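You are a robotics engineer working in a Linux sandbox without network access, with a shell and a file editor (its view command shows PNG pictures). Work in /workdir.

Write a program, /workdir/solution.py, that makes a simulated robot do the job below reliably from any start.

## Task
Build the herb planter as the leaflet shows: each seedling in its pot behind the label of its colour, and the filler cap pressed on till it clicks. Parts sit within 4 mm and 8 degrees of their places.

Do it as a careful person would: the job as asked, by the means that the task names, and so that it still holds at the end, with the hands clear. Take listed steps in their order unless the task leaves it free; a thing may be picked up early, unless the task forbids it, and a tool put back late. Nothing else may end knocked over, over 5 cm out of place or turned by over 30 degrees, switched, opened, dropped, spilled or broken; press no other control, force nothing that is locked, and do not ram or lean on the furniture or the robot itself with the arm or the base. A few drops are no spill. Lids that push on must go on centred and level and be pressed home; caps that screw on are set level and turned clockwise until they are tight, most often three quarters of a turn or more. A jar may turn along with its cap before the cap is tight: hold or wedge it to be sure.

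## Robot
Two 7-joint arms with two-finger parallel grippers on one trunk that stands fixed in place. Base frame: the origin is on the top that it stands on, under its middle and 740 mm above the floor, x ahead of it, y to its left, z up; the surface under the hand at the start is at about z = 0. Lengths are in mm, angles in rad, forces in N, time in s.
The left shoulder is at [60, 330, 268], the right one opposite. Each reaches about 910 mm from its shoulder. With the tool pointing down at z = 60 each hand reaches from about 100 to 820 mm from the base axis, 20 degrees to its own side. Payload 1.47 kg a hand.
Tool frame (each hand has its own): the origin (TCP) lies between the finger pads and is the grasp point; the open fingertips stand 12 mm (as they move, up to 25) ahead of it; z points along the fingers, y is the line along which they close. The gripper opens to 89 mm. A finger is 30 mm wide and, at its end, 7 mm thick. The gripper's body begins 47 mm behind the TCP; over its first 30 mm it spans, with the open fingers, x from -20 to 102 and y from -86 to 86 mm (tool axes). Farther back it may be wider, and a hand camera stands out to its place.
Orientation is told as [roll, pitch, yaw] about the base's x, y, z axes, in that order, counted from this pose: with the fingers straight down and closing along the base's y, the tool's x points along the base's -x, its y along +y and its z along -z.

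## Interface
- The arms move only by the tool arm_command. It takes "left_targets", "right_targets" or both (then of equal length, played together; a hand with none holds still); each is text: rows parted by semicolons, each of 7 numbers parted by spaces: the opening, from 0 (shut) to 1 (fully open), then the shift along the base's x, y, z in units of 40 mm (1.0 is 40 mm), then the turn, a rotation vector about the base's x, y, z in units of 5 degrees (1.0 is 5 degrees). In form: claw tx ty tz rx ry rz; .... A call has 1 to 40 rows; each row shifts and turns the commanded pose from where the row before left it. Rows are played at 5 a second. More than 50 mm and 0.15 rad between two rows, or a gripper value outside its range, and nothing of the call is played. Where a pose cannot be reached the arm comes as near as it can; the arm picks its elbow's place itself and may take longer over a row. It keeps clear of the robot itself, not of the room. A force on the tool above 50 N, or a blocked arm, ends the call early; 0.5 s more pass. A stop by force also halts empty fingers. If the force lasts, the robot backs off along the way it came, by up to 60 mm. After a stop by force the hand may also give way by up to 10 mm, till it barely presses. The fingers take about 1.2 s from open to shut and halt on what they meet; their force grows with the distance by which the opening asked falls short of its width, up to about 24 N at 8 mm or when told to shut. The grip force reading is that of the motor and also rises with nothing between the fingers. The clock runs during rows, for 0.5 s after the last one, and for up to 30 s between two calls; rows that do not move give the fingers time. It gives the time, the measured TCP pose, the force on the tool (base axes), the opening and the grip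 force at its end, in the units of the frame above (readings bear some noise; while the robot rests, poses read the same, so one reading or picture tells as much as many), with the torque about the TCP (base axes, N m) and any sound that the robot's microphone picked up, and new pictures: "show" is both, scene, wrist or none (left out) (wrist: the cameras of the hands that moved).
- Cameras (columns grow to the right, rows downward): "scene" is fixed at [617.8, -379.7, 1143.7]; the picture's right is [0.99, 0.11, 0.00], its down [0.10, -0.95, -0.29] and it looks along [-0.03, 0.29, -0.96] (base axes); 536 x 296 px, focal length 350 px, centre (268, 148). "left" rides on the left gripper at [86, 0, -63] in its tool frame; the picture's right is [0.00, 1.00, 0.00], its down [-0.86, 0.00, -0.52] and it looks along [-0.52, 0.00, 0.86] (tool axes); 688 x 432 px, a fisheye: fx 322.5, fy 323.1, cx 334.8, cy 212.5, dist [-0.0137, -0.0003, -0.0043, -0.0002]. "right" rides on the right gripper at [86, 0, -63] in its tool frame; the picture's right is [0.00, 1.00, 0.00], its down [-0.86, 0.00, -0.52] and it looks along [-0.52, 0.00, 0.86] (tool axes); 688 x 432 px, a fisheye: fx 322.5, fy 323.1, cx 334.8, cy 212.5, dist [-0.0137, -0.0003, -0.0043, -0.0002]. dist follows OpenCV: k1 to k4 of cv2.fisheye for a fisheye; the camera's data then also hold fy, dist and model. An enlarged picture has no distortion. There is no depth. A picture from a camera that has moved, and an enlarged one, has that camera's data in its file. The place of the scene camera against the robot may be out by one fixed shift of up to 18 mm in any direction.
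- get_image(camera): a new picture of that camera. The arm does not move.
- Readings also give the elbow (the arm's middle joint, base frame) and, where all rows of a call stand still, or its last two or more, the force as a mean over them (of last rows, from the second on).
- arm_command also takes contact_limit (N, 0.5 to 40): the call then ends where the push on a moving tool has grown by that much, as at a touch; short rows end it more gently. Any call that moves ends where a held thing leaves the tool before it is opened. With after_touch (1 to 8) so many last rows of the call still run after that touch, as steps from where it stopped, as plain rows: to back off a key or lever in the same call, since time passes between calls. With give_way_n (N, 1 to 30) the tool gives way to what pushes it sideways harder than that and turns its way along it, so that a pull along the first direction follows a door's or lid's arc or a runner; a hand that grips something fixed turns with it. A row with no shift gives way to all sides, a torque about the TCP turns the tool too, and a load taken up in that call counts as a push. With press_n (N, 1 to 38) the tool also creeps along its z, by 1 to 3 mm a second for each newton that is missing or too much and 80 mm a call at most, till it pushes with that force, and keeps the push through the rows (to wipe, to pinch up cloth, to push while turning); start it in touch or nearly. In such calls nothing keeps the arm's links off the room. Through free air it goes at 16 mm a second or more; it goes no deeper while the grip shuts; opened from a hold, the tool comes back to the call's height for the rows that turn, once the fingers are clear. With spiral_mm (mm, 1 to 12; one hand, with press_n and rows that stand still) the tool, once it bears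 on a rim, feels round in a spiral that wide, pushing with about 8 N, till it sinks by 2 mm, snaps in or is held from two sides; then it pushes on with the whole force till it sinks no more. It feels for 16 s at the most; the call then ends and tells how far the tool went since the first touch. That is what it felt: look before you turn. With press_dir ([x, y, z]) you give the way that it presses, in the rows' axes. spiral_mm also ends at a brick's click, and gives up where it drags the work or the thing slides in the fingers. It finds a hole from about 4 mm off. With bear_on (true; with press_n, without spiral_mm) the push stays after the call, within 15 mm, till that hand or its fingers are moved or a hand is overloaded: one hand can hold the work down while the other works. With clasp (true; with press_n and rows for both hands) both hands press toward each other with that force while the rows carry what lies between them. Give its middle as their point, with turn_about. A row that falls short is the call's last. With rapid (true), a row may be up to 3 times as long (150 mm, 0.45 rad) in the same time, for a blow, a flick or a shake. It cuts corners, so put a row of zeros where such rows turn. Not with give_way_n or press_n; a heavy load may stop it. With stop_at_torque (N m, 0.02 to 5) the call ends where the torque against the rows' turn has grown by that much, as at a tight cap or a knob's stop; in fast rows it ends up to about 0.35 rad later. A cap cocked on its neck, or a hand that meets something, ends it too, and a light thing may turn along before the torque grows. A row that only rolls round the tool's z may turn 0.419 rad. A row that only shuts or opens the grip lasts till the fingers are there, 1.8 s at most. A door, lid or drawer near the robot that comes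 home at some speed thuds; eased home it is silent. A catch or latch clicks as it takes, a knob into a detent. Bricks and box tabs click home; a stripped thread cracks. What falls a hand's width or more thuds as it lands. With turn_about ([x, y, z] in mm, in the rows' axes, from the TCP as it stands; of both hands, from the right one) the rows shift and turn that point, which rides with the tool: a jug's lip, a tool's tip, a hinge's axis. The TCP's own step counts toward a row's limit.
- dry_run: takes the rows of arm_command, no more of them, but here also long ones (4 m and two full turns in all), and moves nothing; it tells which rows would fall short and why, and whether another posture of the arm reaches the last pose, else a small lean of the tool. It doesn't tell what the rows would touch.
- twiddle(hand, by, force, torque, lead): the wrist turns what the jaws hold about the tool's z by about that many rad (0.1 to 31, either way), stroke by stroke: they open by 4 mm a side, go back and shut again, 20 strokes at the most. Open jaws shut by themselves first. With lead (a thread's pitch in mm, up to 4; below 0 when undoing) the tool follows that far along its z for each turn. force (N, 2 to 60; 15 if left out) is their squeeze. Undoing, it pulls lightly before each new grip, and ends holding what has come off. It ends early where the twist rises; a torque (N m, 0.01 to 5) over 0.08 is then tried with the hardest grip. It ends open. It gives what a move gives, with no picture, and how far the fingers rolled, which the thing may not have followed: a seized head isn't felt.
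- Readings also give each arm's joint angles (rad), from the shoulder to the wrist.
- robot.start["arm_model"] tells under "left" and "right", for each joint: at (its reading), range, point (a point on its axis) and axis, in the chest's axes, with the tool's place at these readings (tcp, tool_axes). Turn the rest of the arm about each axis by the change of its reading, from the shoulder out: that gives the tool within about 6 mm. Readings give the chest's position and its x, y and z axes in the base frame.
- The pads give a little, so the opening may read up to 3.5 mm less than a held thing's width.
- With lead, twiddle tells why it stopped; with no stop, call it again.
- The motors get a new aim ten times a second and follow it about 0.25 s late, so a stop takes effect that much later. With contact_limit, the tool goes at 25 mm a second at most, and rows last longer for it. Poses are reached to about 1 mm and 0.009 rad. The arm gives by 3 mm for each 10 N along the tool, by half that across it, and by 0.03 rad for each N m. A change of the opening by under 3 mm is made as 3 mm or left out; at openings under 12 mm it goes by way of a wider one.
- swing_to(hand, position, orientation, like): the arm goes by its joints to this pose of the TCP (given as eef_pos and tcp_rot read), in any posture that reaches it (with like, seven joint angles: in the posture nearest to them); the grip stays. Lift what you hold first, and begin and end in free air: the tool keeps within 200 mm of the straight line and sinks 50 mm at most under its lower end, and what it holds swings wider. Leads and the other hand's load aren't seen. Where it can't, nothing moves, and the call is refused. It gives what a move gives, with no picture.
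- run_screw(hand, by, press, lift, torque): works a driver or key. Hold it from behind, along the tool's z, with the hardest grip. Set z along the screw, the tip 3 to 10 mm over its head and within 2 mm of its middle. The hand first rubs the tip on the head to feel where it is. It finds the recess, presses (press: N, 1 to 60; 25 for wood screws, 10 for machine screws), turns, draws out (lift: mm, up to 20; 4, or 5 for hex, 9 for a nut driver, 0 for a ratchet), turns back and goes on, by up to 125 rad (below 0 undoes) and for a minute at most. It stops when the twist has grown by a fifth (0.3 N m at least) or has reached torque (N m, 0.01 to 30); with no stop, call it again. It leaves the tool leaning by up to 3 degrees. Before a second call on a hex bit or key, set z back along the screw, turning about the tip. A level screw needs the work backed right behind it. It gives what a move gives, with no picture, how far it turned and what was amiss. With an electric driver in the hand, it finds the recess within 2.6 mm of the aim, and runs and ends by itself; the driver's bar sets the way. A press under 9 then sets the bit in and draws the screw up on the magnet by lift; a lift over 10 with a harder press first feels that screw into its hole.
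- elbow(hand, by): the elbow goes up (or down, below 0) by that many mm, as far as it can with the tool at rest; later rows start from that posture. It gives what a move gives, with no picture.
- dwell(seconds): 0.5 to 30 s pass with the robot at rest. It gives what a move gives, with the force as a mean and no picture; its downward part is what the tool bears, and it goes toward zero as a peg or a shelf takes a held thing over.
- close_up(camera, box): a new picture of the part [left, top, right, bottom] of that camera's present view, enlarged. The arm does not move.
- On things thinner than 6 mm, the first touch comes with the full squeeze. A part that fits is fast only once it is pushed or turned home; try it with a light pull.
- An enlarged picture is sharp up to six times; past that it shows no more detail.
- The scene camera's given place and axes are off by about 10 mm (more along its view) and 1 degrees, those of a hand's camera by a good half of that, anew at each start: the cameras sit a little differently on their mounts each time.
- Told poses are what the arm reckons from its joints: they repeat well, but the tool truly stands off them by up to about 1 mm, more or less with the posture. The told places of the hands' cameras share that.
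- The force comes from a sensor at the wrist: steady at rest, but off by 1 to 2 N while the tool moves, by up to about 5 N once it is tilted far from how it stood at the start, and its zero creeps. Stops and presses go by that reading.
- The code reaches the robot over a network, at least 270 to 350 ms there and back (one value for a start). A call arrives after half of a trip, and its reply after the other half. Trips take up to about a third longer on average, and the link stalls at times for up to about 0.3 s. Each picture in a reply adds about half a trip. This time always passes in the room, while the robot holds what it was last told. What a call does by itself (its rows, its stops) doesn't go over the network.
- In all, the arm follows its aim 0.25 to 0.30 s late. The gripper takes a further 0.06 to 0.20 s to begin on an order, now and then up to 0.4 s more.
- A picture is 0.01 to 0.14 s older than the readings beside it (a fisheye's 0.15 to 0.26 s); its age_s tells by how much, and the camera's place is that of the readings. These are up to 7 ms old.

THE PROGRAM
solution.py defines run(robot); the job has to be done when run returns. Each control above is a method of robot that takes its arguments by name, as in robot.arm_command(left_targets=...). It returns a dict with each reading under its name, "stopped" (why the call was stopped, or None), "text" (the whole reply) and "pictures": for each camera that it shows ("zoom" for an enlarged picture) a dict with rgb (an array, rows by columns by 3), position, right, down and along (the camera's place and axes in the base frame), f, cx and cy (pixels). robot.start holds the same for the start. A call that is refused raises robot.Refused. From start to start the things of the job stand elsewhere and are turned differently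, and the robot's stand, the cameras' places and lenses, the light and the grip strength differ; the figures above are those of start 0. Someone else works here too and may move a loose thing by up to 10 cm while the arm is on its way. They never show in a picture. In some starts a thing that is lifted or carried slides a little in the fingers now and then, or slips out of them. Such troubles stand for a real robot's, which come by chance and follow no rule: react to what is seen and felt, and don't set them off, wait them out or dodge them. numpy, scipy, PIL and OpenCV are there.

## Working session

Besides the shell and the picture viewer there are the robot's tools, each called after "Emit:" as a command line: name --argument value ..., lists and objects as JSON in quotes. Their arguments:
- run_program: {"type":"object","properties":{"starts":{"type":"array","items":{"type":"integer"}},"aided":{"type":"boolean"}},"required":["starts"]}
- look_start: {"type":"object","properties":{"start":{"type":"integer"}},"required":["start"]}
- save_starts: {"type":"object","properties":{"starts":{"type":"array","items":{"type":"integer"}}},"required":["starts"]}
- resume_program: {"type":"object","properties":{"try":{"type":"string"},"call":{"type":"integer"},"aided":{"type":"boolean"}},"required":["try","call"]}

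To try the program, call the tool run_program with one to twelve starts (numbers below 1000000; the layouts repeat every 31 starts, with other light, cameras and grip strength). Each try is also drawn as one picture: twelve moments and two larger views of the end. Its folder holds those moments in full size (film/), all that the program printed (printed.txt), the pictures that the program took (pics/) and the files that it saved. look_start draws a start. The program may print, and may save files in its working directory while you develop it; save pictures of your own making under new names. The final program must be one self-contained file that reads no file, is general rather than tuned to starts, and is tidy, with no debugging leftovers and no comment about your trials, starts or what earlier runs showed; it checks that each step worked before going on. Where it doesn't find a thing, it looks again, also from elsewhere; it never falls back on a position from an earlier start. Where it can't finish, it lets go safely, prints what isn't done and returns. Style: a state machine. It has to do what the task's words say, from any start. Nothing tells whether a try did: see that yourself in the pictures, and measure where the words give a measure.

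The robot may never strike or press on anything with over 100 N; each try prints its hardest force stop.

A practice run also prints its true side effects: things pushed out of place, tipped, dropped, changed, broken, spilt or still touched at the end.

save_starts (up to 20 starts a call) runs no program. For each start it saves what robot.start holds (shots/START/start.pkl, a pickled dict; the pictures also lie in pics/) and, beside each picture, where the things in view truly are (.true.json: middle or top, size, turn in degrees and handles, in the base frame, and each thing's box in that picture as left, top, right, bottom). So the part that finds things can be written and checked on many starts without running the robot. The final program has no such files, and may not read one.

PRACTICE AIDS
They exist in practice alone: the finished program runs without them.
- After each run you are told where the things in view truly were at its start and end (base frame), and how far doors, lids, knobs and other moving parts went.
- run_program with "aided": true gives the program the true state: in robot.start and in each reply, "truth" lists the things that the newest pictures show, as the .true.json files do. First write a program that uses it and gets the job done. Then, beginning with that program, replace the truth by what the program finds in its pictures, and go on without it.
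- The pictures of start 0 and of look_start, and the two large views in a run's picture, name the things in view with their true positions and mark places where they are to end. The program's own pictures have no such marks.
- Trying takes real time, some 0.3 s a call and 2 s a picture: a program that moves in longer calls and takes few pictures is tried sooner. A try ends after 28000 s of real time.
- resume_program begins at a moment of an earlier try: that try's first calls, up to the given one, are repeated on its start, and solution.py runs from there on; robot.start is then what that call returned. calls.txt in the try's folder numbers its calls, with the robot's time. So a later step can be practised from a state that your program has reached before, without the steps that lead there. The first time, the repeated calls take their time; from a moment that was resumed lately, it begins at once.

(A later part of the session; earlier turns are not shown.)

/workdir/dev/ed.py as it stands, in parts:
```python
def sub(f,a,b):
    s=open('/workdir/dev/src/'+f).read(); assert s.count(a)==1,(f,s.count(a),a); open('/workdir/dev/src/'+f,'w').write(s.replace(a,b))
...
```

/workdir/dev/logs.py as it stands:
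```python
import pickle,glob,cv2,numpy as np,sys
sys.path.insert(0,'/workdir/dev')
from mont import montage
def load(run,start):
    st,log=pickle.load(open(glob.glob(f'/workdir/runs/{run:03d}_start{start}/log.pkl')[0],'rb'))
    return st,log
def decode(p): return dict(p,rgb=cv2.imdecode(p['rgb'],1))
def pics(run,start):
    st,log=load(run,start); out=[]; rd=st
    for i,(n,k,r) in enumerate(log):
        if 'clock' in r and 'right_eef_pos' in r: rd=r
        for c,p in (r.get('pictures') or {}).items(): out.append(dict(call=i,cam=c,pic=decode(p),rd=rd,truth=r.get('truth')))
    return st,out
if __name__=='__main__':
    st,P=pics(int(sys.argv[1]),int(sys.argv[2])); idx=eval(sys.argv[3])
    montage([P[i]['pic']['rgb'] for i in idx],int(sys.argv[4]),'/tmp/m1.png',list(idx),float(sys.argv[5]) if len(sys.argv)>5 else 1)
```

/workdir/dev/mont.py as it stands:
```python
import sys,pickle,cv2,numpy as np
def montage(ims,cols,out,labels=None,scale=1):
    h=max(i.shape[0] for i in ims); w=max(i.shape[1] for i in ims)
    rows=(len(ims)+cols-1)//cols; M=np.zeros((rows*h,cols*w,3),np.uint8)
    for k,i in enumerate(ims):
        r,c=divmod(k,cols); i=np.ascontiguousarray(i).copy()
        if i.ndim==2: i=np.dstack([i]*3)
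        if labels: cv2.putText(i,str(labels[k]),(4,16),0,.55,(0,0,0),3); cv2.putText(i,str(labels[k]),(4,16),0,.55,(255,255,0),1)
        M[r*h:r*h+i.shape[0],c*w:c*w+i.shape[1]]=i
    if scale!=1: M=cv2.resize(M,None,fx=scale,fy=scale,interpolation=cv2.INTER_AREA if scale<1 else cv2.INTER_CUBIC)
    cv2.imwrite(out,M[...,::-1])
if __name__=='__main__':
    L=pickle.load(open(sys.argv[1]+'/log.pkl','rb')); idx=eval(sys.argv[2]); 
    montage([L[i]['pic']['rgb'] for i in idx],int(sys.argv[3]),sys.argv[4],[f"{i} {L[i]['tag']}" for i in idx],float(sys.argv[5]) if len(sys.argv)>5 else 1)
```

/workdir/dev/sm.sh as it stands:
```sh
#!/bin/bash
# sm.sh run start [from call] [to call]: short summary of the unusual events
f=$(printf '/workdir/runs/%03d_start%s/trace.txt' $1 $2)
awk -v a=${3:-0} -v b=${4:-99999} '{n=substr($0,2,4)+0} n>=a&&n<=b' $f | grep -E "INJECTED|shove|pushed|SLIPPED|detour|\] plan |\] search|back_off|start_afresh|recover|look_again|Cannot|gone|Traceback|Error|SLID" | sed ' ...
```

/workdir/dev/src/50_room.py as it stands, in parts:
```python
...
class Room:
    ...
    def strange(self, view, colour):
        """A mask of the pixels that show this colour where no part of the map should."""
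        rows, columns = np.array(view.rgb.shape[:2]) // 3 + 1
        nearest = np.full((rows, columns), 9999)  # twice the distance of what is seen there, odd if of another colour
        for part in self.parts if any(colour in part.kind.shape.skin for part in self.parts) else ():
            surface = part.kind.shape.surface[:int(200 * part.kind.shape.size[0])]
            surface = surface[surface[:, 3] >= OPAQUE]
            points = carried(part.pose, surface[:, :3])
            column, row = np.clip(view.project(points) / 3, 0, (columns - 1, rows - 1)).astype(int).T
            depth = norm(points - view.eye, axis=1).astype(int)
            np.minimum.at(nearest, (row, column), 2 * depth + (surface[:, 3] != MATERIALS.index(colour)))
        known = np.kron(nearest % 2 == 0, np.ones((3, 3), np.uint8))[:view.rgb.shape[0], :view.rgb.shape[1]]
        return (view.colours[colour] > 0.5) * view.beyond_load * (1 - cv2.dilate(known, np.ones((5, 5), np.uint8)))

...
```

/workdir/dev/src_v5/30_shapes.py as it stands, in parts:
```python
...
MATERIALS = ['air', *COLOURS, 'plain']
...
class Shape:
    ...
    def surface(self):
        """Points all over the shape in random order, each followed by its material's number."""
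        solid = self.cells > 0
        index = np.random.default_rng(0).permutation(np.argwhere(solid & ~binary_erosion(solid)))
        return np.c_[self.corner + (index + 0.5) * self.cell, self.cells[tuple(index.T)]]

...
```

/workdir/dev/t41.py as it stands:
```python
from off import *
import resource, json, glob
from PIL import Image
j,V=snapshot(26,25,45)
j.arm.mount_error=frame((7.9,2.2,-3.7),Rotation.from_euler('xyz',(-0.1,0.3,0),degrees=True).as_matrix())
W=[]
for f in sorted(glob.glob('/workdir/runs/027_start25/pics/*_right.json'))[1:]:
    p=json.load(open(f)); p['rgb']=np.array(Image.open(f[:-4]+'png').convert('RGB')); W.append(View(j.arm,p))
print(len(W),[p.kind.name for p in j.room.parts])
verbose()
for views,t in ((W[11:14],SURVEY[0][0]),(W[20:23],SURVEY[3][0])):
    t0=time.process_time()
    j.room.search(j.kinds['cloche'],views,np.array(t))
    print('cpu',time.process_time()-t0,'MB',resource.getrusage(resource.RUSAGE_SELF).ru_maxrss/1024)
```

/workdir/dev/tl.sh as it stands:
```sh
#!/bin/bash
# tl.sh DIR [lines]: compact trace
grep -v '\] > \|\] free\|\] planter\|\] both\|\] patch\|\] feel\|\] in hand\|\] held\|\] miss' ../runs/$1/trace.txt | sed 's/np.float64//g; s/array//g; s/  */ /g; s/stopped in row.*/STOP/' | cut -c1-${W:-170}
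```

```bash
cd /workdir/dev; W=190 ./tl.sh 027_start28 | sed -n 14,60p; python3 logs.py 27 28 "[11,12,13,14,15,16]" 3 0.8
```

```text
[ 41 80s p11] search yellow label 1 11 [(([692., -24., 30.]), 1, (0.54))]
[ 41 80s p11] board (431.0 -24.4 -0.1) r(-0.0 0.0 -0.0) 0.56
[ 42 80s p11] plan trough [430. -96. 34.] cost 0.0 w 11 take (430.5 -146.7 43.0) r(-0.1 -0.1 -180.0) leave (434.0 -336.0 33.1) r(0.0 0.0 180.0) 4
[ 45 110s p12] look (433.4 -97.5 11.2) r(1.4 -0.1 -180.0) E0.82 C0.97 
[ 47 112s p13] look (431.9 -97.0 10.2) r(0.3 -0.1 179.9) E0.81 C0.97 
[ 49 119s p13] descend 54.4 left 1.1 F [ 0.2 0.2 -0.3] None
[ 51 122s p13] shut 10.9 27.7 F [ 3.1 0.7 -0.2] off [0.09 1.13 1.95]
[ 54 125s p15] still E0.39 C0.84
[ 55 128s p15] travel [ 434.11 -336.75 52.01] top 77.37376945582321 off 145.54583413318846 STOP
[ 57 130s p16] The trough has slipped from the fingers.
[ 67 148s p19] search trough 1 3 [(([ 430., -145., 34.]), 0, (0.74))]
[ 68 148s p19] plan trough [ 430. -145. 34.] cost 0.0 w 11 take (430.4 -195.9 43.0) r(-0.1 0.1 -179.6) leave (434.0 -336.0 33.1) r(0.0 0.0 180.0) 4
[ 71 161s p20] look (430.5 -145.8 9.9) r(-0.1 0.2 0.4) E0.83 C0.97 
[ 73 164s p21] look (430.7 -145.8 10.1) r(0.1 0.1 0.3) E0.83 C0.96 
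[ 75 170s p21] descend 53.9 left -0.4 F [ 0. 0.2 -0.3] None
[ 76 172s p21] shut 11.2 28.0 F [-0.4 2.5 -0.1] off [-0.46 0.85 -0.5 ]
[ 79 175s p23] still E0.25 C0.87
[ 82 182s p24] still E0.76 C0.95
[ 84 184s p25] still E0.78 C0.94
[ 86 189s p25] descend 10.9 left 6.3 F [ -0.1 0.5 -12.4] STOP
[ 86 189s p25] insert (0, 0) early 0.0 short 0.3
[ 89 193s p26] check trough (0.1 -2.4 -0.2) r(-0.0 0.1 0.2) off 2.4 E0.82 C0.96 
[ 90 193s p26] plan deck [430. 41. 32.] cost 0.1 w 28 take (440.4 54.8 41.9) r(-0.0 0.3 -90.0) leave (444.1 -273.8 61.8) r(-0.1 -0.0 -89.8) 2
[ 92 200s p27] look (430.3 40.6 21.4) r(-0.0 -0.0 0.0) E0.70 C0.93 
[ 94 202s p28] look (430.4 40.5 21.7) r(-0.0 -0.1 0.0) E0.81 C0.87 
[ 96 208s p28] descend 34.8 left -0.6 F [-0.2 0.5 0. ] None
[ 97 210s p28] shut 27.7 22.4 F [-0.6 -0.5 1.5] off [-0.12 0.31 -0.23]
[100 212s p30] still E0.76 C0.77
[103 218s p31] still E0.76 C0.84
[105 221s p32] still E0.76 C0.85
[107 230s p32] descend 14.3 left 2.3 F [-0.4 0.2 -1. ] STOP
[107 230s p32] insert (0, 0) early 0.0 short -0.2
[110 234s p33] check deck (1.2 0.3 -0.3) r(-0.1 0.1 -0.1) off 1.3 E0.80 C0.93 
[111 234s p33] plan pot [225. -24. 29.] cost 0.3 w 49 take (225.4 -24.4 60.9) r(0.3 0.0 -135.0) leave (339.4 -274.0 72.9) r(-0.1 0.0 -134.7) 157
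[113 241s p34] look (225.3 -24.6 9.6) r(0.0 -0.0 -0.0) E0.74 C0.96 
[115 244s p35] look (225.4 -24.4 9.4) r(0.1 -0.0 -0.0) E0.74 C0.86 
[117 249s p35] descend 22.6 left 0.0 F [ 0.1 0.3 -0.3] None
[118 251s p35] shut 48.8 22.7 F [0. 0.3 0. ] off [-0.84 -0.07 0.25]
[121 253s p37] still E0.72 C0.80
[123 258s p38] still E0.71 C0.86
[125 260s p39] still E0.70 C0.81
[127 267s p39] descend 32.9 left 2.1 F [-1.9 -0.2 3.6] None
[127 267s p39] insert (0, 0) early 0.0 short -0.4
[130 272s p40] check pot (0.4 0.0 -0.8) r(-0.1 0.3 -0.0) off 1.0 E0.75 C0.94 
[131 272s p40] plan pot [226. 71. 30.] cost 0.1 w 49 take (225.5 70.7 60.9) r(0.3 0.2 -135.0) leave (409.3 -273.7 73.1) r(-0.0 -0.1 -134.8) 166
[133 278s p41] look (225.4 70.5 9.4) r(0.0 -0.0 -0.0) E0.73 C0.93 
[135 281s p42] look (225.4 70.5 9.5) r(0.0 -0.0 -0.0) E0.75 C0.89 
```

View /tmp/m1.png

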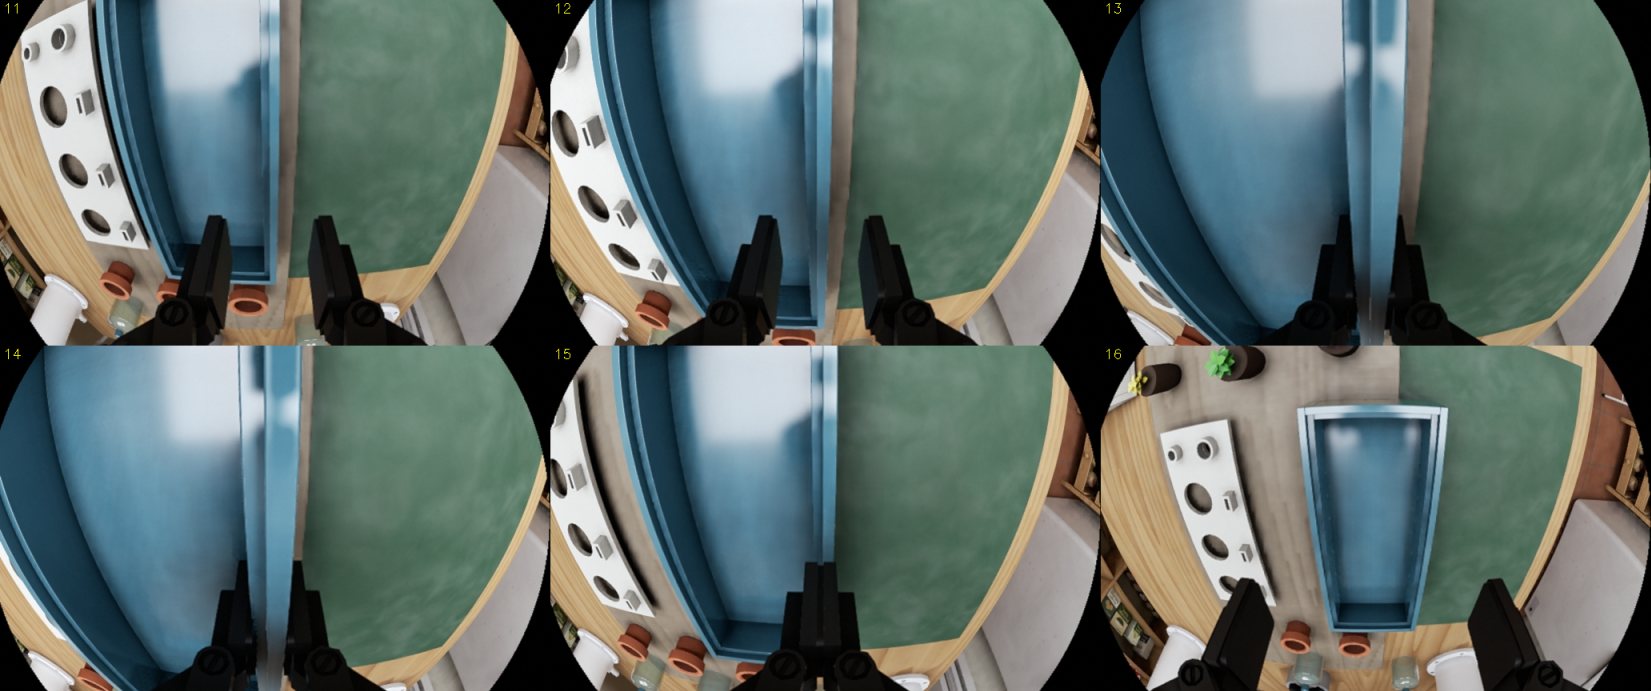

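```bash
cd /workdir/dev; cat > t42.py <<'E'
from logs import *
st,log=load(27,28)
for i in list(range(50,58))+list(range(74,82)):
    n,k,r=log[i]
    print(i,n,{a:(b if a!='right_targets' else len(b.split(';'))) for a,b in k.items()},r.get('clock'),r.get('right_eef_pos'),r.get('right_contact_force'),r.get('right_moment'),r.get('right_gripper_width'),r.get('right_grip_force'),r.get('stopped'))
print(log[54][1]['right_targets'])
print(log[54][2]['text'])
E
python3 t42.py | cut -c1-420; for r in 025 027; do for d in /workdir/runs/${r}_start*; do [ -f $d/trace.txt ] && grep -m1 -A12 "plan trough" $d/trace.txt >/dev/null && echo $d $(grep -m1 "still" $d/trace.txt | cut -c1-50); done; done
```

```text
50 arm_command {'right_targets': 2} 122.0 [433.0, -146.2, 46.8] [3.1, 0.7, -0.2] [0.39, -0.17, 0.05] 10.9 27.7 None
51 get_image {'camera': 'right'} None None None None None None None
52 arm_command {'right_targets': 3} 124.6 [432.0, -146.8, 72.2] [-0.3, 0.2, -12.3] [-0.62, -0.06, 0.02] 11.2 27.5 None
53 get_image {'camera': 'right'} None None None None None None None
54 arm_command {'right_targets': 11} 127.6 [436.4, -194.3, 81.8] [0.2, 0.2, 0.2] [0.0, 0.05, 0.01] 15.2 0.1 stopped in row 6 (right hand): the force on the tool passed its limit at 50 N (the readings are from after the stop); the commanded pose is now the measured one
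55 arm_command {'right_targets': 4} 129.5 [435.7, -194.2, 111.4] [-0.2, 0.1, 0.1] [0.0, -0.02, 0.0] 0.0 22.7 None
56 get_image {'camera': 'right'} None None None None None None None
57 arm_command {'right_targets': 2} 132.2 [435.6, -194.2, 111.2] [-0.2, -0.2, -0.2] [0.03, -0.02, 0.0] 36.0 0.1 None
74 arm_command {'right_targets': 11, 'contact_limit': 6} 169.8 [430.5, -195.8, 42.7] [0.0, 0.2, -0.3] [-0.02, 0.01, 0.01] 36.0 0.1 None
75 arm_command {'right_targets': 2} 172.0 [430.3, -195.5, 42.6] [-0.4, 2.5, -0.1] [0.07, -0.29, -0.19] 11.2 28.0 None
76 get_image {'camera': 'right'} None None None None None None None
77 arm_command {'right_targets': 3} 174.7 [428.6, -197.2, 70.3] [-0.4, -0.2, -12.4] [-0.58, -0.09, 0.01] 11.2 27.5 None
78 get_image {'camera': 'right'} None None None None None None None
79 arm_command {'right_targets': 9} 179.2 [435.6, -335.2, 68.3] [-0.1, 0.3, -12.4] [-0.64, -0.01, 0.01] 11.2 27.6 None
80 arm_command {'right_targets': 6, 'contact_limit': 10} 181.5 [433.3, -336.7, 48.7] [0.0, 0.2, -12.3] [-0.63, -0.01, 0.01] 11.2 28.1 None
81 get_image {'camera': 'right'} None None None None None None None
0.00000 0.00000 0.00000 0.14629 0.00000 -0.00000 -0.00000; 0.00000 0.00000 0.00000 0.00000 0.00000 0.00000 0.00000; 0.00000 0.00590 -0.67594 0.00000 0.05018 -0.01017 -0.00024; 0.00000 0.00590 -0.67594 -0.01375 0.05018 -0.01018 -0.00024; 0.00000 0.00590 -0.67594 -0.01377 0.05018 -0.01018 -0.00024; 0.00000 0.00590 -0.67594 -0.01379 0.05018 -0.01018 -0.00024; 0.00000 0.00590 -0.67594 -0.01381 0.05018 -0.01018 -0.00024; 
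clock: 127.6
left_eef_pos: [429.5, 409.8, 400.1]
left_tcp_rot: [0.0, 0.002, -2.932]
left_contact_force: [0.1, -0.5, 0.2]
left_moment: [0.07, 0.01, 0.0]
left_gripper_width: 88.8
left_grip_force: 0.1
left_joint angles: [1.014, -0.576, -0.84, 1.84, -0.422, 1.696, 0.414]
left_elbow: [24.0, 460.9, 533.0]
right_eef_pos: [436.4, -194.3, 81.8]
right_tcp_rot: [0.0, 0.012, -3.138]
right_contact_force: [0.2, 0.2, 0.2]
right_moment: [0.0, 0.05, 0.01]
right_gripper_width: 15.2
right_grip_force: 0.1
right_joint angles: [-1.314, -0.215, 1.682, 2.485, 0.349, 0.651, 0.086]
right_elbow: [93.1, -251.1, 553.0]
right joints allow a turn about the tool's z of: [3.491, -3.316]
chest position: [-0.1, -0.0, 268.2]
chest axes: [[1.0, -0.0001, 0.0], [0.0001, 1.0, 0.0], [0.0, 0.0, 1.0]]
stops so far: 1, the hardest at 50 N
stopped in row 6 (right hand): the force on the tool passed its limit at 50 N (the readings are from after the stop); the commanded pose is now the measured one
/workdir/runs/027_start20 [ 52 123s p15] still E0.26 C0.88
/workdir/runs/027_start21 [ 53 129s p15] still E0.32 C0.76
/workdir/runs/027_start26 [ 52 120s p15] still E0.31 C0.90
/workdir/runs/027_start27 [ 52 125s p15] still E0.27 C0.88
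/workdir/runs/027_start28 [ 54 125s p15] still E0.39 C0.84
/workdir/runs/027_start29 [ 52 123s p15] still E0.17 C0.79
/workdir/runs/027_start30 [ 54 120s p15] still E0.33 C0.84
```

```bash
cd /workdir/dev; grep -n "MATERIALS\|OPAQUE" src/30_shapes.py | head; cat > /tmp/e.py <<'E'
from ed import *
sub('50_room.py','''            np.minimum.at(nearest, (row, column), 2 * depth + (surface[:, 3] != MATERIALS.index(colour)))
''','''            alike = [MATERIALS.index(name) for name in (colour, 'plain') if colour in part.kind.shape.skin]
            np.minimum.at(nearest, (row, column), 2 * depth + ~np.isin(surface[:, 3], alike))
''')
E
PYTHONPATH=. python3 /tmp/e.py; ./mk.sh; python3 t41.py; cat src/30_shapes.py
```

```text
18:MATERIALS = ['air', *COLOURS, 'plain']
19:OPAQUE = MATERIALS.index('glass') + 1
51:        self.cells[inside] = MATERIALS.index(material)
61:        self.cells[inside] = MATERIALS.index(material)
102:        found = {name: self.surface[self.surface[:, 3] == MATERIALS.index(name), :3][:300] for name in COLOURS}
23 ['deck', 'trough', 'pot', 'pot', 'pot', 'cloche', 'gauge', 'cap', 'green seedling', 'green label', 'purple seedling', 'purple label', 'yellow seedling', 'yellow label']
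search cloche 2 3 []
cpu 1.1457018810000004 MB 657.05078125
patch cloche [466 -51  76] 0.08
patch cloche [502 -60  88] 0.07
patch cloche [388 -45  67] 0.07
patch cloche [511 -66  97] 0.05
search cloche 2 3 []
cpu 5.297553864999999 MB 731.0546875

# ---------------------------------------------------------------------------------------------------- shapes

COLOURS = {  # ranges of hue (degrees), saturation and brightness (0 to 1)
    'glass': ((48, 185), (0.03, 0.27), (0.15, 1)),
    'clay': ((2, 25), (0.36, 1), (0.12, 1)),
    'red': ((-18, 14), (0.25, 1), (0.15, 1)),
    'yellow': ((45, 75), (0.16, 1), (0.25, 1)),
    'green': ((78, 128), (0.25, 1), (0.10, 1)),
    'teal': ((170, 212), (0.14, 1), (0.08, 1)),
    'blue': ((198, 245), (0.20, 1), (0.12, 1)),
    'purple': ((265, 338), (0.14, 1), (0.08, 1)),
    'soil': ((-180, 180), (0, 1), (0, 0.40)),
    'white': ((-180, 180), (0, 0.085), (0.5, 1)),
    'pale': ((-180, 180), (0, 0.22), (0.3, 1)),
    'mat': ((100, 170), (0.10, 0.55), (0.15, 0.9)),
}
MATERIALS = ['air', *COLOURS, 'plain']
OPAQUE = MATERIALS.index('glass') + 1


class Shape:
    """A part's solid as a grid of coloured cells, and the edges that it shows. Its origin is the middle of its foot."""

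    def __init__(self, length, width, height):
        self.size = np.array([length, width, height], float)
        self.middle = self.size * (0, 0, 0.5)
        self.cell, self.edge_step = (1.0, 3.0) if length > 100 else (0.5, 1.5)
        self.corner = self.size * (-0.5, -0.5, 0) - 2 * self.cell
        self.cells = np.zeros(np.ceil(self.size / self.cell).astype(int) + 4, np.uint8)
        index = np.indices(self.cells.shape, sparse=True)
        self.x, self.y, self.z = (start + (i + 0.5) * self.cell for start, i in zip(self.corner, index))
        self.creases, self.flanks = [], []

    def line(self, start, end):
        """Points of a straight edge, each followed by the edge's direction."""
        way = np.subtract(end, start)
        count = int(norm(way) / self.edge_step) + 1
        return np.c_[start + (np.arange(count)[:, None] + 0.5) / count * way, np.tile(way / norm(way), (count, 1))]

    def ring(self, radius, z, x=0, y=0):
        angle = np.linspace(0, 2 * np.pi, int(max(20, 2 * np.pi * radius / self.edge_step)), endpoint=False)
        cos, sin = np.cos(angle), np.sin(angle)
        self.creases.append(np.c_[x + radius * cos, y + radius * sin, 0 * cos + z, -sin, cos, 0 * cos])
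        return self

    def turned(self, material, profile, x=0, y=0, rounded=(), edged=True):
        """Adds a round piece from (radius, z) pairs; those listed in rounded show no crease. Air cuts away."""
        radii, heights = np.array(profile, float).T
        inside = np.hypot(self.x - x, self.y - y) < np.interp(self.z, heights, radii, left=0, right=0)
        self.cells[inside] = MATERIALS.index(material)
        for i, (radius, z) in enumerate(profile if edged else ()):
            if i not in rounded:
                self.ring(radius, z, x, y)
            if i and material != 'air' and z - heights[i - 1] > 3:
                self.flanks.append((x, y, radii[i - 1], heights[i - 1], radius, z))
        return self

    def block(self, material, length, width, bottom, top, x=0, y=0, edges=('bottom', 'upright', 'top')):
        inside = (abs(self.x - x) < length / 2) & (abs(self.y - y) < width / 2) & (self.z > bottom) & (self.z < top)
        self.cells[inside] = MATERIALS.index(material)
        corners = [(x + i * length / 2, y + j * width / 2) for i, j in ((1, 1), (-1, 1), (-1, -1), (1, -1))]
        for a, b in zip(corners, corners[1:] + corners[:1]):
            ends = {'bottom': ((*a, bottom), (*b, bottom)), 'upright': ((*a, bottom), (*a, top)),
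                    'top': ((*a, top), (*b, top))}
            self.creases += [self.line(*ends[name]) for name in edges]
        return self

    def edges(self, eye):
        """Points and directions of all creases, and of the round pieces' outlines as seen from the eye."""
        edges = list(self.creases)
        for x, y, r0, z0, r1, z1 in self.flanks:
            bearing = np.arctan2(eye[1] - y, eye[0] - x)
            cosine = (r0 + (r1 - r0) * (eye[2] - z0) / (z1 - z0)) / max(np.hypot(eye[0] - x, eye[1] - y), 1e-6)
            for angle in bearing + np.arccos(cosine) * np.array([-1, 1]) if abs(cosine) < 1 else ():
                cos, sin = np.cos(angle), np.sin(angle)
                edges.append(self.line((x + r0 * cos, y + r0 * sin, z0), (x + r1 * cos, y + r1 * sin, z1)))
        return np.vstack(edges)

    @cached_property
    def core(self):
        return binary_erosion(self.cells > 0)

    def hides(self, points, eye):
        """Which of these points lie behind the shape itself."""
        rays = (eye - points) / norm(eye - points, axis=1, keepdims=True)
        steps = self.cell * np.r_[1.2:12:1.5, 13:90:3]
        index = ((points[:, None] + rays[:, None] * steps[:, None] - self.corner) / self.cell).astype(int)
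        index = np.clip(index, 0, np.array(self.cells.shape) - 1)
        return self.core[index[..., 0], index[..., 1], index[..., 2]].any(axis=1)

    @cached_property
    def surface(self):
        """Points all over the shape in random order, each followed by its material's number."""
        solid = self.cells > 0
        index = np.random.default_rng(0).permutation(np.argwhere(solid & ~binary_erosion(solid)))
        return np.c_[self.corner + (index + 0.5) * self.cell, self.cells[tuple(index.T)]]

    @cached_property
    def skin(self):
        """A few points of the surface for each of its colours. Glass shows its tint only toward its middle."""
        found = {name: self.surface[self.surface[:, 3] == MATERIALS.index(name), :3][:300] for name in COLOURS}
        found['glass'] = 0.55 * found['glass'][:100] + 0.45 * self.middle
        return {name: points for name, points in found.items() if len(points)}

    def bulk(self, count):
        return self.surface[:count, :3]
```

Emit:
run_program --starts '[25]'

```text
start 25: the program ran to its end; ended at 1143 s after 572 calls; force stops 0; side effects: none; picture: runs/028_start25/film.png
truly, at the start (base frame, mm): glazed trough middle [430.0, -96.0, 35.0], turned 0.0 degrees; planter deck middle [430.0, 41.0, 32.0], turned 0.0 degrees; clay herb pot middle [225.0, 71.0, 30.0], turned 0.0 degrees; sweet basil seedling middle [638.0, -27.0, 44.0], turned -7.0 degrees; sweet basil label middle [692.0, -119.0, 31.0], turned 0.0 degrees; herb cloche middle [125.0, 186.0, 30.0], turned 134.0 degrees; clay herb pot middle [225.0, -24.0, 30.0], turned 0.0 degrees; red perilla seedling middle [620.0, -119.0, 44.0], turned 0.0 degrees; red perilla label middle [692.0, 71.0, 31.0], turned 0.0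 degrees; herb cloche middle [38.0, 139.0, 44.0], turned 176.0 degrees; clay herb pot middle [225.0, -119.0, 30.0], turned 0.0 degrees; golden marjoram seedling middle [620.0, 71.0, 44.0], turned 0.0 degrees; golden marjoram label middle [692.0, -24.0, 31.0], turned 0.0 degrees; herb cloche middle [158.0, -218.0, 40.0], turned -20.0 degrees; water gauge middle [765.0, 26.0, 48.0], turned 0.0 degrees; filler cap middle [751.0, -69.0, 20.0], turned 71.0 degrees
truly, at the end (base frame, mm): glazed trough middle [432.0, -271.0, 25.0], turned 179.0 degrees; planter deck middle [432.0, -271.0, 52.0], turned 0.0 degrees; clay herb pot middle [408.0, -257.0, 42.0], turned 62.0 degrees; sweet basil seedling middle [339.0, -256.0, 60.0], turned -11.0 degrees; sweet basil label middle [338.0, -307.0, 69.0], turned 0.0 degrees; herb cloche middle [478.0, -258.0, 88.0], turned 79.0 degrees; clay herb pot middle [338.0, -256.0, 42.0], turned 12.0 degrees; red perilla seedling middle [409.0, -258.0, 60.0], turned 19.0 degrees; red perilla label middle [407.0, -308.0, 69.0], turned 0.0 degrees; herb cloche middle [338.0, -256.0, 88.0], turned 145.0 degrees; clay herb pot middle [478.0, -258.0, 42.0], turned 4.0 degrees; golden marjoram seedling middle [479.0, -258.0, 60.0], turned -59.0 degrees; golden marjoram label middle [477.0, -308.0, 69.0], turned -1.0 degrees; herb cloche middle [409.0, -257.0, 88.0], turned -20.0 degrees; water gauge middle [537.0, -247.0, 58.0], turned 0.0 degrees; filler cap middle [536.0, -294.0, 62.0], turned 27.0 degrees
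The yellow seedling has slipped from the fingers.
The yellow seedling does not sit as it should.
The herb planter is built.
calls 572 clock 1142.9 cpu 149 MB 636 limits [(-1, -1), (-1, -1), (-1, -1)]
```

```bash
cd /workdir/dev; W=150 ./sm.sh 27 21 | head -70; W=150 ./sm.sh 28 25 | head -70
```

```text
[ 41 79s p11] search trough 1 11 [(([429., -96., 35.]), 0, (0.71))]
[ 41 79s p11] search pot 3 11 [(([ 225., -119., 30.]), 0, (0.68)), (([225., 71., 30.]), 0, (0.73)), (([ 685., -424., 23.]), 80, (0.43)), (([224., -24.
[ 41 79s p11] search cloche 3 11 [(([ 121., -214., 40.]), 2, (0.63)), (([114., -25., 50.]), 1, (0.67)), (([115., 182., 28.]), 105, (0.45))]
[ 41 79s p11] search gauge 1 11 [(([764., 26., 48.]), 1, (0.48))]
[ 41 79s p11] search cap 1 11 [(([765., -74., 20.]), 0, (0.72))]
[ 41 79s p11] search green seedling 1 11 [(([619., -24., 44.]), 0, (0.77))]
[ 41 79s p11] search green label 1 11 [(([ 692., -119., 30.]), 1, (0.49))]
[ 41 79s p11] search purple seedling 1 11 [(([ 619., -119., 44.]), 0, (0.83))]
[ 41 79s p11] search purple label 1 11 [(([691., 72., 30.]), 0, (0.53))]
[ 41 79s p11] search yellow seedling 1 11 [(([607., 82., 45.]), 0, (0.72))]
[ 41 79s p11] search yellow label 1 11 [(([692., -24., 31.]), 1, (0.46))]
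[ 42 79s p11] plan trough [429. -96. 35.] cost 0.0 w 11 take (429.4 -146.6 43.4) r(-0.0 -0.1 -180.0) leave (428.4 -329.3 33.1) r(0.0 0.0 -179.5) 4
[ 53 129s p15] in hand best E0.70 C0.86 (-0.3 -1.1 -2.8) r(-0.0 -0.0 -0.1) SLID
[ 64 149s p18] plan deck [429. 41. 33.] cost 0.2 w 28 take (439.3 54.9 42.7) r(0.1 0.3 -90.0) leave (438.7 -266.0 62.6) r(-0.1 -0.9 -89.2) 2
[ 85 185s p25] plan pot [224. -24. 30.] cost 0.4 w 49 take (224.1 -24.1 61.2) r(0.1 0.2 -135.0) leave (332.3 -268.8 73.4) r(-0.2 0.1 -134.3) 157
[105 221s p32] plan pot [225. 71. 30.] cost 0.2 w 49 take (224.4 70.8 61.7) r(0.2 0.2 -135.0) leave (402.1 -267.2 74.4) r(-0.5 0.1 -134.5) 170
[125 258s p39] plan pot [ 225. -119. 30.] cost 0.6 w 49 take (226.0 -117.5 63.7) r(0.2 -9.7 -135.0) leave (473.7 -264.8 75.6) r(-0.3 -10.1 -134.4) 142
[146 295s p46] plan green seedling [619. -24. 44.] cost 0.5 w 32 take (619.4 -23.6 69.0) r(-0.1 0.1 -120.0) leave (331.8 -268.7 85.3) r(-0.1 0.2 -119.
[166 332s p53] plan purple seedling [ 619. -119. 44.] cost 0.4 w 32 take (619.5 -118.8 69.0) r(0.0 -0.1 165.0) leave (401.8 -267.9 85.4) r(-0.2 -0.2 1
[186 367s p60] plan yellow seedling [607. 82. 45.] cost 1.0 w 32 take (604.4 82.0 71.8) r(-0.2 10.1 180.0) leave (470.2 -267.1 87.4) r(-0.3 9.9 -179.3
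[206 405s p67] plan cloche [114. -25. 50.] cost 0.2 w 14 take (114.3 -23.9 101.3) r(0.2 -0.7 -105.0) leave (331.0 -270.2 140.1) r(-0.3 0.9 -104.3) 156
[226 443s p74] plan cloche [ 121. -214. 40.] cost 2.2 w 14 take (126.5 -206.5 94.7) r(-0.9 -31.4 -119.5) leave (405.1 -261.0 142.8) r(-0.1 -29.9 -119.
[248 482s p81] detour cloche [115. 182. 28.] cost 4.2 w 56 take (118.4 153.2 49.8) r(-0.0 30.2 -83.3) leave (241.2 -53.5 51.1) r(0.0 45.0 -60.0) 0
[251 502s p82] search cloche 1 1 []
[260 522s p85] search cloche 1 3 []
[269 554s p88] search cloche 1 3 []
[278 584s p91] search cloche 1 3 []
[287 609s p94] search cloche 1 3 []
[296 638s p97] search cloche 1 3 []
[305 666s p100] search cloche 1 3 []
[314 692s p103] search cloche 1 3 []
[326 725s p107] search cloche 1 4 [(([113., 184., 27.]), 89, (0.41))]
[330 725s p107] detour cloche [113. 184. 27.] cost 6.7 w 56 take (116.1 179.9 40.0) r(-16.6 24.8 -102.7) leave (226.0 -27.1 51.4) r(0.0 25.0 -60.0) 2
[352 787s p114] plan cloche [225. -23. 38.] cost 2.9 w 14 take (197.9 23.5 50.0) r(0.0 -43.6 -59.9) leave (467.7 -277.2 141.7) r(-0.5 45.1 -119.8) 31
[365 814s p119] in hand best E0.58 C0.58 (0.4 -1.9 -7.8) r(0.2 -0.0 -0.0) SLID
[373 827s p121] plan green label [ 692. -119. 30.] cost 1.2 w 38 take (691.8 -121.1 62.8) r(0.4 9.6 -90.1) leave (331.8 -321.5 102.1) r(-0.2 10.3 -89.
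[395 866s p128] plan purple label [691. 72. 30.] cost 3.6 w 38 take (691.6 64.6 64.0) r(-0.0 29.8 -89.3) leave (401.9 -325.0 103.3) r(0.0 30.0 -89.3) 
[420 914s p136] plan yellow label [692. -24. 31.] cost 1.8 w 38 take (691.4 -28.9 64.2) r(0.3 19.3 -90.5) leave (472.2 -321.9 102.1) r(-0.2 20.3 -89.4
[445 961s p144] plan gauge [764. 26. 48.] cost 1.8 w 15 take (756.9 23.8 92.4) r(-0.5 30.4 -165.2) leave (522.6 -255.5 103.4) r(-0.3 30.1 -164.5) 54
[469 1006s p152] plan cap [765. -74. 20.] cost 1.6 w 26 take (759.5 -73.8 48.1) r(-0.0 20.0 180.0) leave (527.2 -297.5 90.5) r(-0.3 20.0 135.5) 50
[ 41 77s p11] search trough 1 11 [(([431., -97., 35.]), 0, (0.69))]
[ 41 77s p11] search pot 3 11 [(([ 226., -119., 30.]), 0, (0.76)), (([226., 71., 30.]), 1, (0.77)), (([226., -24., 30.]), 0, (0.76))]
[ 41 77s p11] search cloche 3 11 [(([ 158., -218., 40.]), 1, (0.59)), (([127., 186., 29.]), 105, (0.38))]
[ 41 77s p11] search gauge 1 11 [(([765., 25., 48.]), 0, (0.48))]
[ 41 77s p11] search cap 1 11 [(([752., -70., 20.]), 0, (0.71))]
[ 41 77s p11] search green seedling 1 11 [(([639., -28., 44.]), 0, (0.82))]
[ 41 77s p11] search green label 1 11 [(([ 693., -120., 31.]), 1, (0.5))]
[ 41 77s p11] search purple seedling 1 11 [(([ 621., -120., 44.]), 0, (0.84))]
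[ 41 77s p11] search purple label 1 11 [(([693., 70., 32.]), 0, (0.44))]
[ 41 77s p11] search yellow seedling 1 11 [(([621., 70., 45.]), 0, (0.8))]
[ 41 77s p11] search yellow label 1 11 [(([693., -25., 31.]), 1, (0.57))]
[ 50 124s p14] search cloche 1 3 []
[ 59 147s p17] search cloche 1 3 []
[ 68 162s p20] search cloche 1 3 []
[ 77 183s p23] search cloche 1 3 [(([531., -80., 109.]), 85, (0.27))]
[ 78 183s p23] plan trough [431. -97. 35.] cost 1.9 w 11 take (430.7 -46.1 43.4) r(-0.0 0.0 -0.1) leave (436.1 -321.6 33.1) r(0.0 0.0 179.4) 2
[100 234s p30] plan deck [431. 40. 32.] cost 0.1 w 28 take (440.5 54.3 42.0) r(0.1 0.1 -90.1) leave (442.0 -257.4 61.5) r(-0.0 0.4 -90.8) 2
[121 270s p37] plan pot [226. -24. 30.] cost 0.2 w 49 take (225.6 -24.4 60.9) r(0.3 0.1 -135.0) leave (337.9 -255.6 72.9) r(-0.0 0.0 -136.1) 164
[141 304s p44] plan pot [226. 71. 30.] cost 0.1 w 49 take (225.7 70.7 61.1) r(0.4 0.4 -135.0) leave (408.1 -256.6 73.5) r(-0.1 -0.0 -136.1) 170
[161 340s p51] plan pot [ 226. -119. 30.] cost 0.5 w 49 take (227.3 -117.6 63.5) r(0.1 -9.6 -135.0) leave (479.5 -256.6 74.9) r(-0.0 -10.2 -136.1) 146
[182 376s p58] plan green seedling [639. -28. 44.] cost 0.4 w 32 take (638.4 -27.6 69.1) r(0.0 0.3 -180.0) leave (338.5 -255.4 84.5) r(-0.1 0.1 179.0)
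[202 412s p65] plan purple seedling [ 621. -120. 44.] cost 0.5 w 32 take (620.6 -119.5 69.2) r(-0.1 -0.1 -165.0) leave (407.2 -257.1 85.0) r(-0.4 0.2 
[215 435s p70] in hand best E0.61 C0.19 (18.5 5.4 5.4) r(8.8 -28.1 -2.1) SLID
[223 448s p72] plan yellow seedling [621. 70. 45.] cost 1.0 w 32 take (618.6 68.8 71.8) r(-0.1 9.9 -150.0) leave (475.0 -260.9 87.5) r(-0.3 10.4 -151.
[236 473s p77] feel 29.6 1.2 SLIPPED
[236 473s p77] > recover
[246 488s p80] search yellow seedling 1 3 []
[255 508s p83] gone cloche [531. -80. 109.] 0.16601567258621527 0.0
[255 508s p83] search cloche 1 1 []
[255 508s p83] search cloche 1 3 []
[255 508s p83] search yellow seedling 1 3 [(([ 708., -202., 17.]), 89, (0.55))]
[264 529s p86] search cloche 1 3 []
[273 552s p89] search cloche 1 3 []
[282 568s p92] search cloche 1 3 []
[291 589s p95] search cloche 1 3 []
[300 608s p98] search cloche 1 3 [(([ 39., 139., 44.]), 10, (0.51))]
[301 608s p98] detour yellow seedling [ 708. -202. 17.] cost 2.3 w 32 take (705.8 -201.2 29.5) r(0.0 1.3 156.3) leave (223.8 71.5 38.1) r(0.0 0.0 150.
[323 662s p105] detour yellow seedling [222. 63. 25.] cost 4.4 w 32 take (229.0 58.6 40.0) r(-0.0 48.2 -30.6) leave (214.5 -13.5 51.3) r(0.0 -45.0 -45
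[344 702s p112] plan yellow seedling [226. -26. 44.] cost 0.6 w 32 take (226.2 -25.8 68.7) r(-0.5 0.6 -90.0) leave (477.4 -259.5 84.6) r(-0.0 0.4 -90.
[356 725s p117] in hand best E0.54 C0.28 (-1.8 5.5 0.3) r(8.2 2.1 0.3) SLID
[364 738s p119] plan cloche [ 39. 139. 44.] cost 0.8 w 14 take (31.8 145.0 94.9) r(0.9 -10.3 -45.1) leave (337.6 -256.5 138.7) r(0.2 0.1 -75.8) 252
[384 776s p126] plan cloche [ 158. -218. 40.] cost 1.6 w 14 take (164.2 -212.7 94.9) r(-0.1 -30.6 -134.9) leave (412.8 -251.8 143.2) r(-0.0 -29.9 -135
[406 815s p133] detour cloche [127. 186. 29.] cost 5.0 w 56 take (130.3 165.5 49.3) r(0.1 -9.9 98.9) leave (212.9 92.4 51.0) r(0.0 -25.0 -60.0) 0
[428 870s p140] plan cloche [226. 71. 37.] cost 2.8 w 14 take (252.6 24.2 48.9) r(-0.0 44.1 -60.0) leave (477.7 -249.0 142.0) r(0.1 -44.9 -90.9) 40
[449 909s p147] plan green label [ 693. -120. 31.] cost 1.0 w 38 take (692.6 -122.0 63.4) r(-0.0 9.4 -90.7) leave (335.9 -309.8 100.9) r(0.3 9.9 -90.7
[473 951s p154] plan purple label [693. 70. 32.] cost 3.3 w 38 take (692.7 62.8 65.5) r(0.2 30.3 -90.3) leave (406.5 -316.1 103.0) r(0.1 30.4 -90.7) 9
[486 977s p159] in hand best E0.64 C0.49 (-0.3 0.5 -1.4) r(-0.1 0.0 0.0) SLID
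[494 989s p161] plan yellow label [693. -25. 31.] cost 1.9 w 38 take (692.8 -31.6 64.8) r(0.1 -28.8 89.7) leave (475.9 -317.2 102.8) r(-0.1 -30.3 89.2
[515 1030s p168] plan gauge [765. 25. 48.] cost 1.9 w 15 take (758.1 23.1 92.9) r(-0.5 30.1 -165.2) leave (528.3 -249.3 103.3) r(0.1 30.1 -165.8) 57
[535 1070s p175] plan cap [752. -70. 20.] cost 1.4 w 26 take (746.8 -70.0 48.6) r(-0.1 19.9 180.0) leave (531.8 -291.1 90.0) r(-0.1 19.9 134.2) 59
```

```bash
cd /workdir/dev; grep -n "p8[1-5]\]\|p10[7-9]\]\|p11[0-4]\]" /workdir/runs/027_start21/trace.txt | cut -c1-200 | grep -v "> " | head -50; python3 logs.py 27 21 "[81,82,83,84,107,108]" 3 0.8
```

```text
375:[247  482s p81] planter (427.3 -281.0 42.1) r(0.3 0.2 0.6) E0.72 C0.87
376:[247  482s p81] check cloche (0.7 -0.1 -0.2) r(-0.6 0.2 0.0) off 0.9 E0.62 C0.69 
378:[248  482s p81] detour cloche [115. 182.  28.] cost 4.2 w 56 take (118.4 153.2 49.8) r(-0.0 30.2 -83.3) leave (241.2 -53.5 51.1) r(0.0 45.0 -60.0) 0
380:[251  502s p82] free (119.5 143.8 35.9) r(179.0 75.8 -83.7) 0.33 flat [(41, np.float64(0.29))]
381:[251  502s p82] look (120.1 144.2 40.8) r(180.0 74.0 -81.7) E0.19 C0.54 
382:[251  502s p82] search cloche 1 1 []
385:[260  522s p85] patch cloche [117.97 215.12  34.  ] 0.71
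386:[260  522s p85] patch cloche [114.97 221.12  22.  ] 0.29
387:[260  522s p85] patch cloche [120.97 209.12  46.  ] 0.13
388:[260  522s p85] patch cloche [108.97 218.12  10.  ] 0.06
389:[260  522s p85] search cloche 1 3 []
419:[326  725s p107] patch cloche [117.97 218.12  31.  ] 0.87
420:[326  725s p107] patch cloche [120.97 212.12  43.  ] 0.14
421:[326  725s p107] patch cloche [114.97 224.12  19.  ] 0.07
422:[326  725s p107] search cloche 1 4 [(array([113., 184.,  27.]), 89, np.float64(0.41))]
424:[327  725s p107] refused cost 21.9 (119.6 180.2 38.8) r(33.5 24.9 100.2) (482.5 -257.6 85.4) r(-0.8 -60.0 -133.8)
425:[328  725s p107] refused cost 25.9 (117.7 164.6 38.1) r(38.8 37.1 110.5) (485.6 -263.9 69.6) r(-0.5 -45.1 -164.1)
426:[329  725s p107] refused cost 5.7 (110.3 157.6 36.3) r(-0.0 0.8 -95.8) (211.4 -46.8 47.6) r(0.0 0.0 -120.0)
427:[330  725s p107] detour cloche [113. 184.  27.] cost 6.7 w 56 take (116.1 179.9 40.0) r(-16.6 24.8 -102.7) leave (226.0 -27.1 51.4) r(0.0 25.0 -60.0) 2
429:[333  757s p108] free (108.5 142.5 27.2) r(0.8 89.6 84.6) 0.48 flat [(28, np.float64(0.46))]
430:[333  757s p108] look (108.8 142.6 27.6) r(-0.0 90.0 84.1) E0.40 C0.62 
431:[335  759s p109] free (108.9 142.7 27.6) r(0.1 89.6 84.0) 0.58 flat [(28, np.float64(0.59))]
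432:[335  759s p109] look (108.9 142.5 27.7) r(-0.0 90.0 84.0) E0.52 C0.74 
433:[335  759s p109] free (108.8 142.6 27.4) r(-0.1 89.6 83.9) 0.54 flat [(28, np.float64(0.54))]
434:[335  759s p109] both (108.8 142.5 27.6) r(-0.0 90.0 84.0)
436:[337  766s p109] descend 61.5 left 0.0 F [ 0.  -0.3  0.4]  None
437:[338  768s p109] shut 56.1 23.8 F [ 0.1 -0.4  0.6] off [ 0.12 -0.17  0.23]
438:[339  768s p110] held (0.3 -0.2 0.0) r(-0.2 -0.2 0.0) E0.55 C0.73 
440:[341  770s p111] feel 56.1 23.7 
441:[341  770s p111] still E0.51 C0.70
442:[341  770s p111] in hand best E0.51 C0.70 (0.0 0.0 -0.0) r(0.0 0.0 -0.0)  
445:[344  776s p112] feel 56.1 23.7 
446:[344  776s p112] still E0.49 C0.76
447:[344  776s p112] in hand best E0.49 C0.76 (0.0 -0.0 -0.0) r(-0.0 0.0 0.0)  
448:[344  776s p112] miss [-0.16 -0.23 -9.5 ] askew 0.1
449:[346  778s p113] feel 56.1 23.4 
450:[346  778s p113] still E0.48 C0.78
451:[346  778s p113] in hand best E0.48 C0.78 (-0.0 -0.0 -0.0) r(0.0 0.0 0.0)  
452:[346  778s p113] miss [ 0.15  0.29 -0.01] askew 0.1
454:[348  783s p113] descend 7.6 left 2.3 F [0.1 0.  0.6] stopped in row 4 (right hand): the force on the tool changed by as muc None
455:[348  783s p113] insert (0, 0) early 0.0 short -0.2
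458:[351  787s p114] check cloche (1.1 -1.0 1.1) r(0.2 -1.4 -0.0) off 1.6 E0.47 C0.62 
460:[352  787s p114] plan cloche [225. -23.  38.] cost 2.9 w 14 take (197.9 23.5 50.0) r(0.0 -43.6 -59.9) leave (467.7 -277.2 141.7) r(-0.5 45.1 -119.8) 31
```

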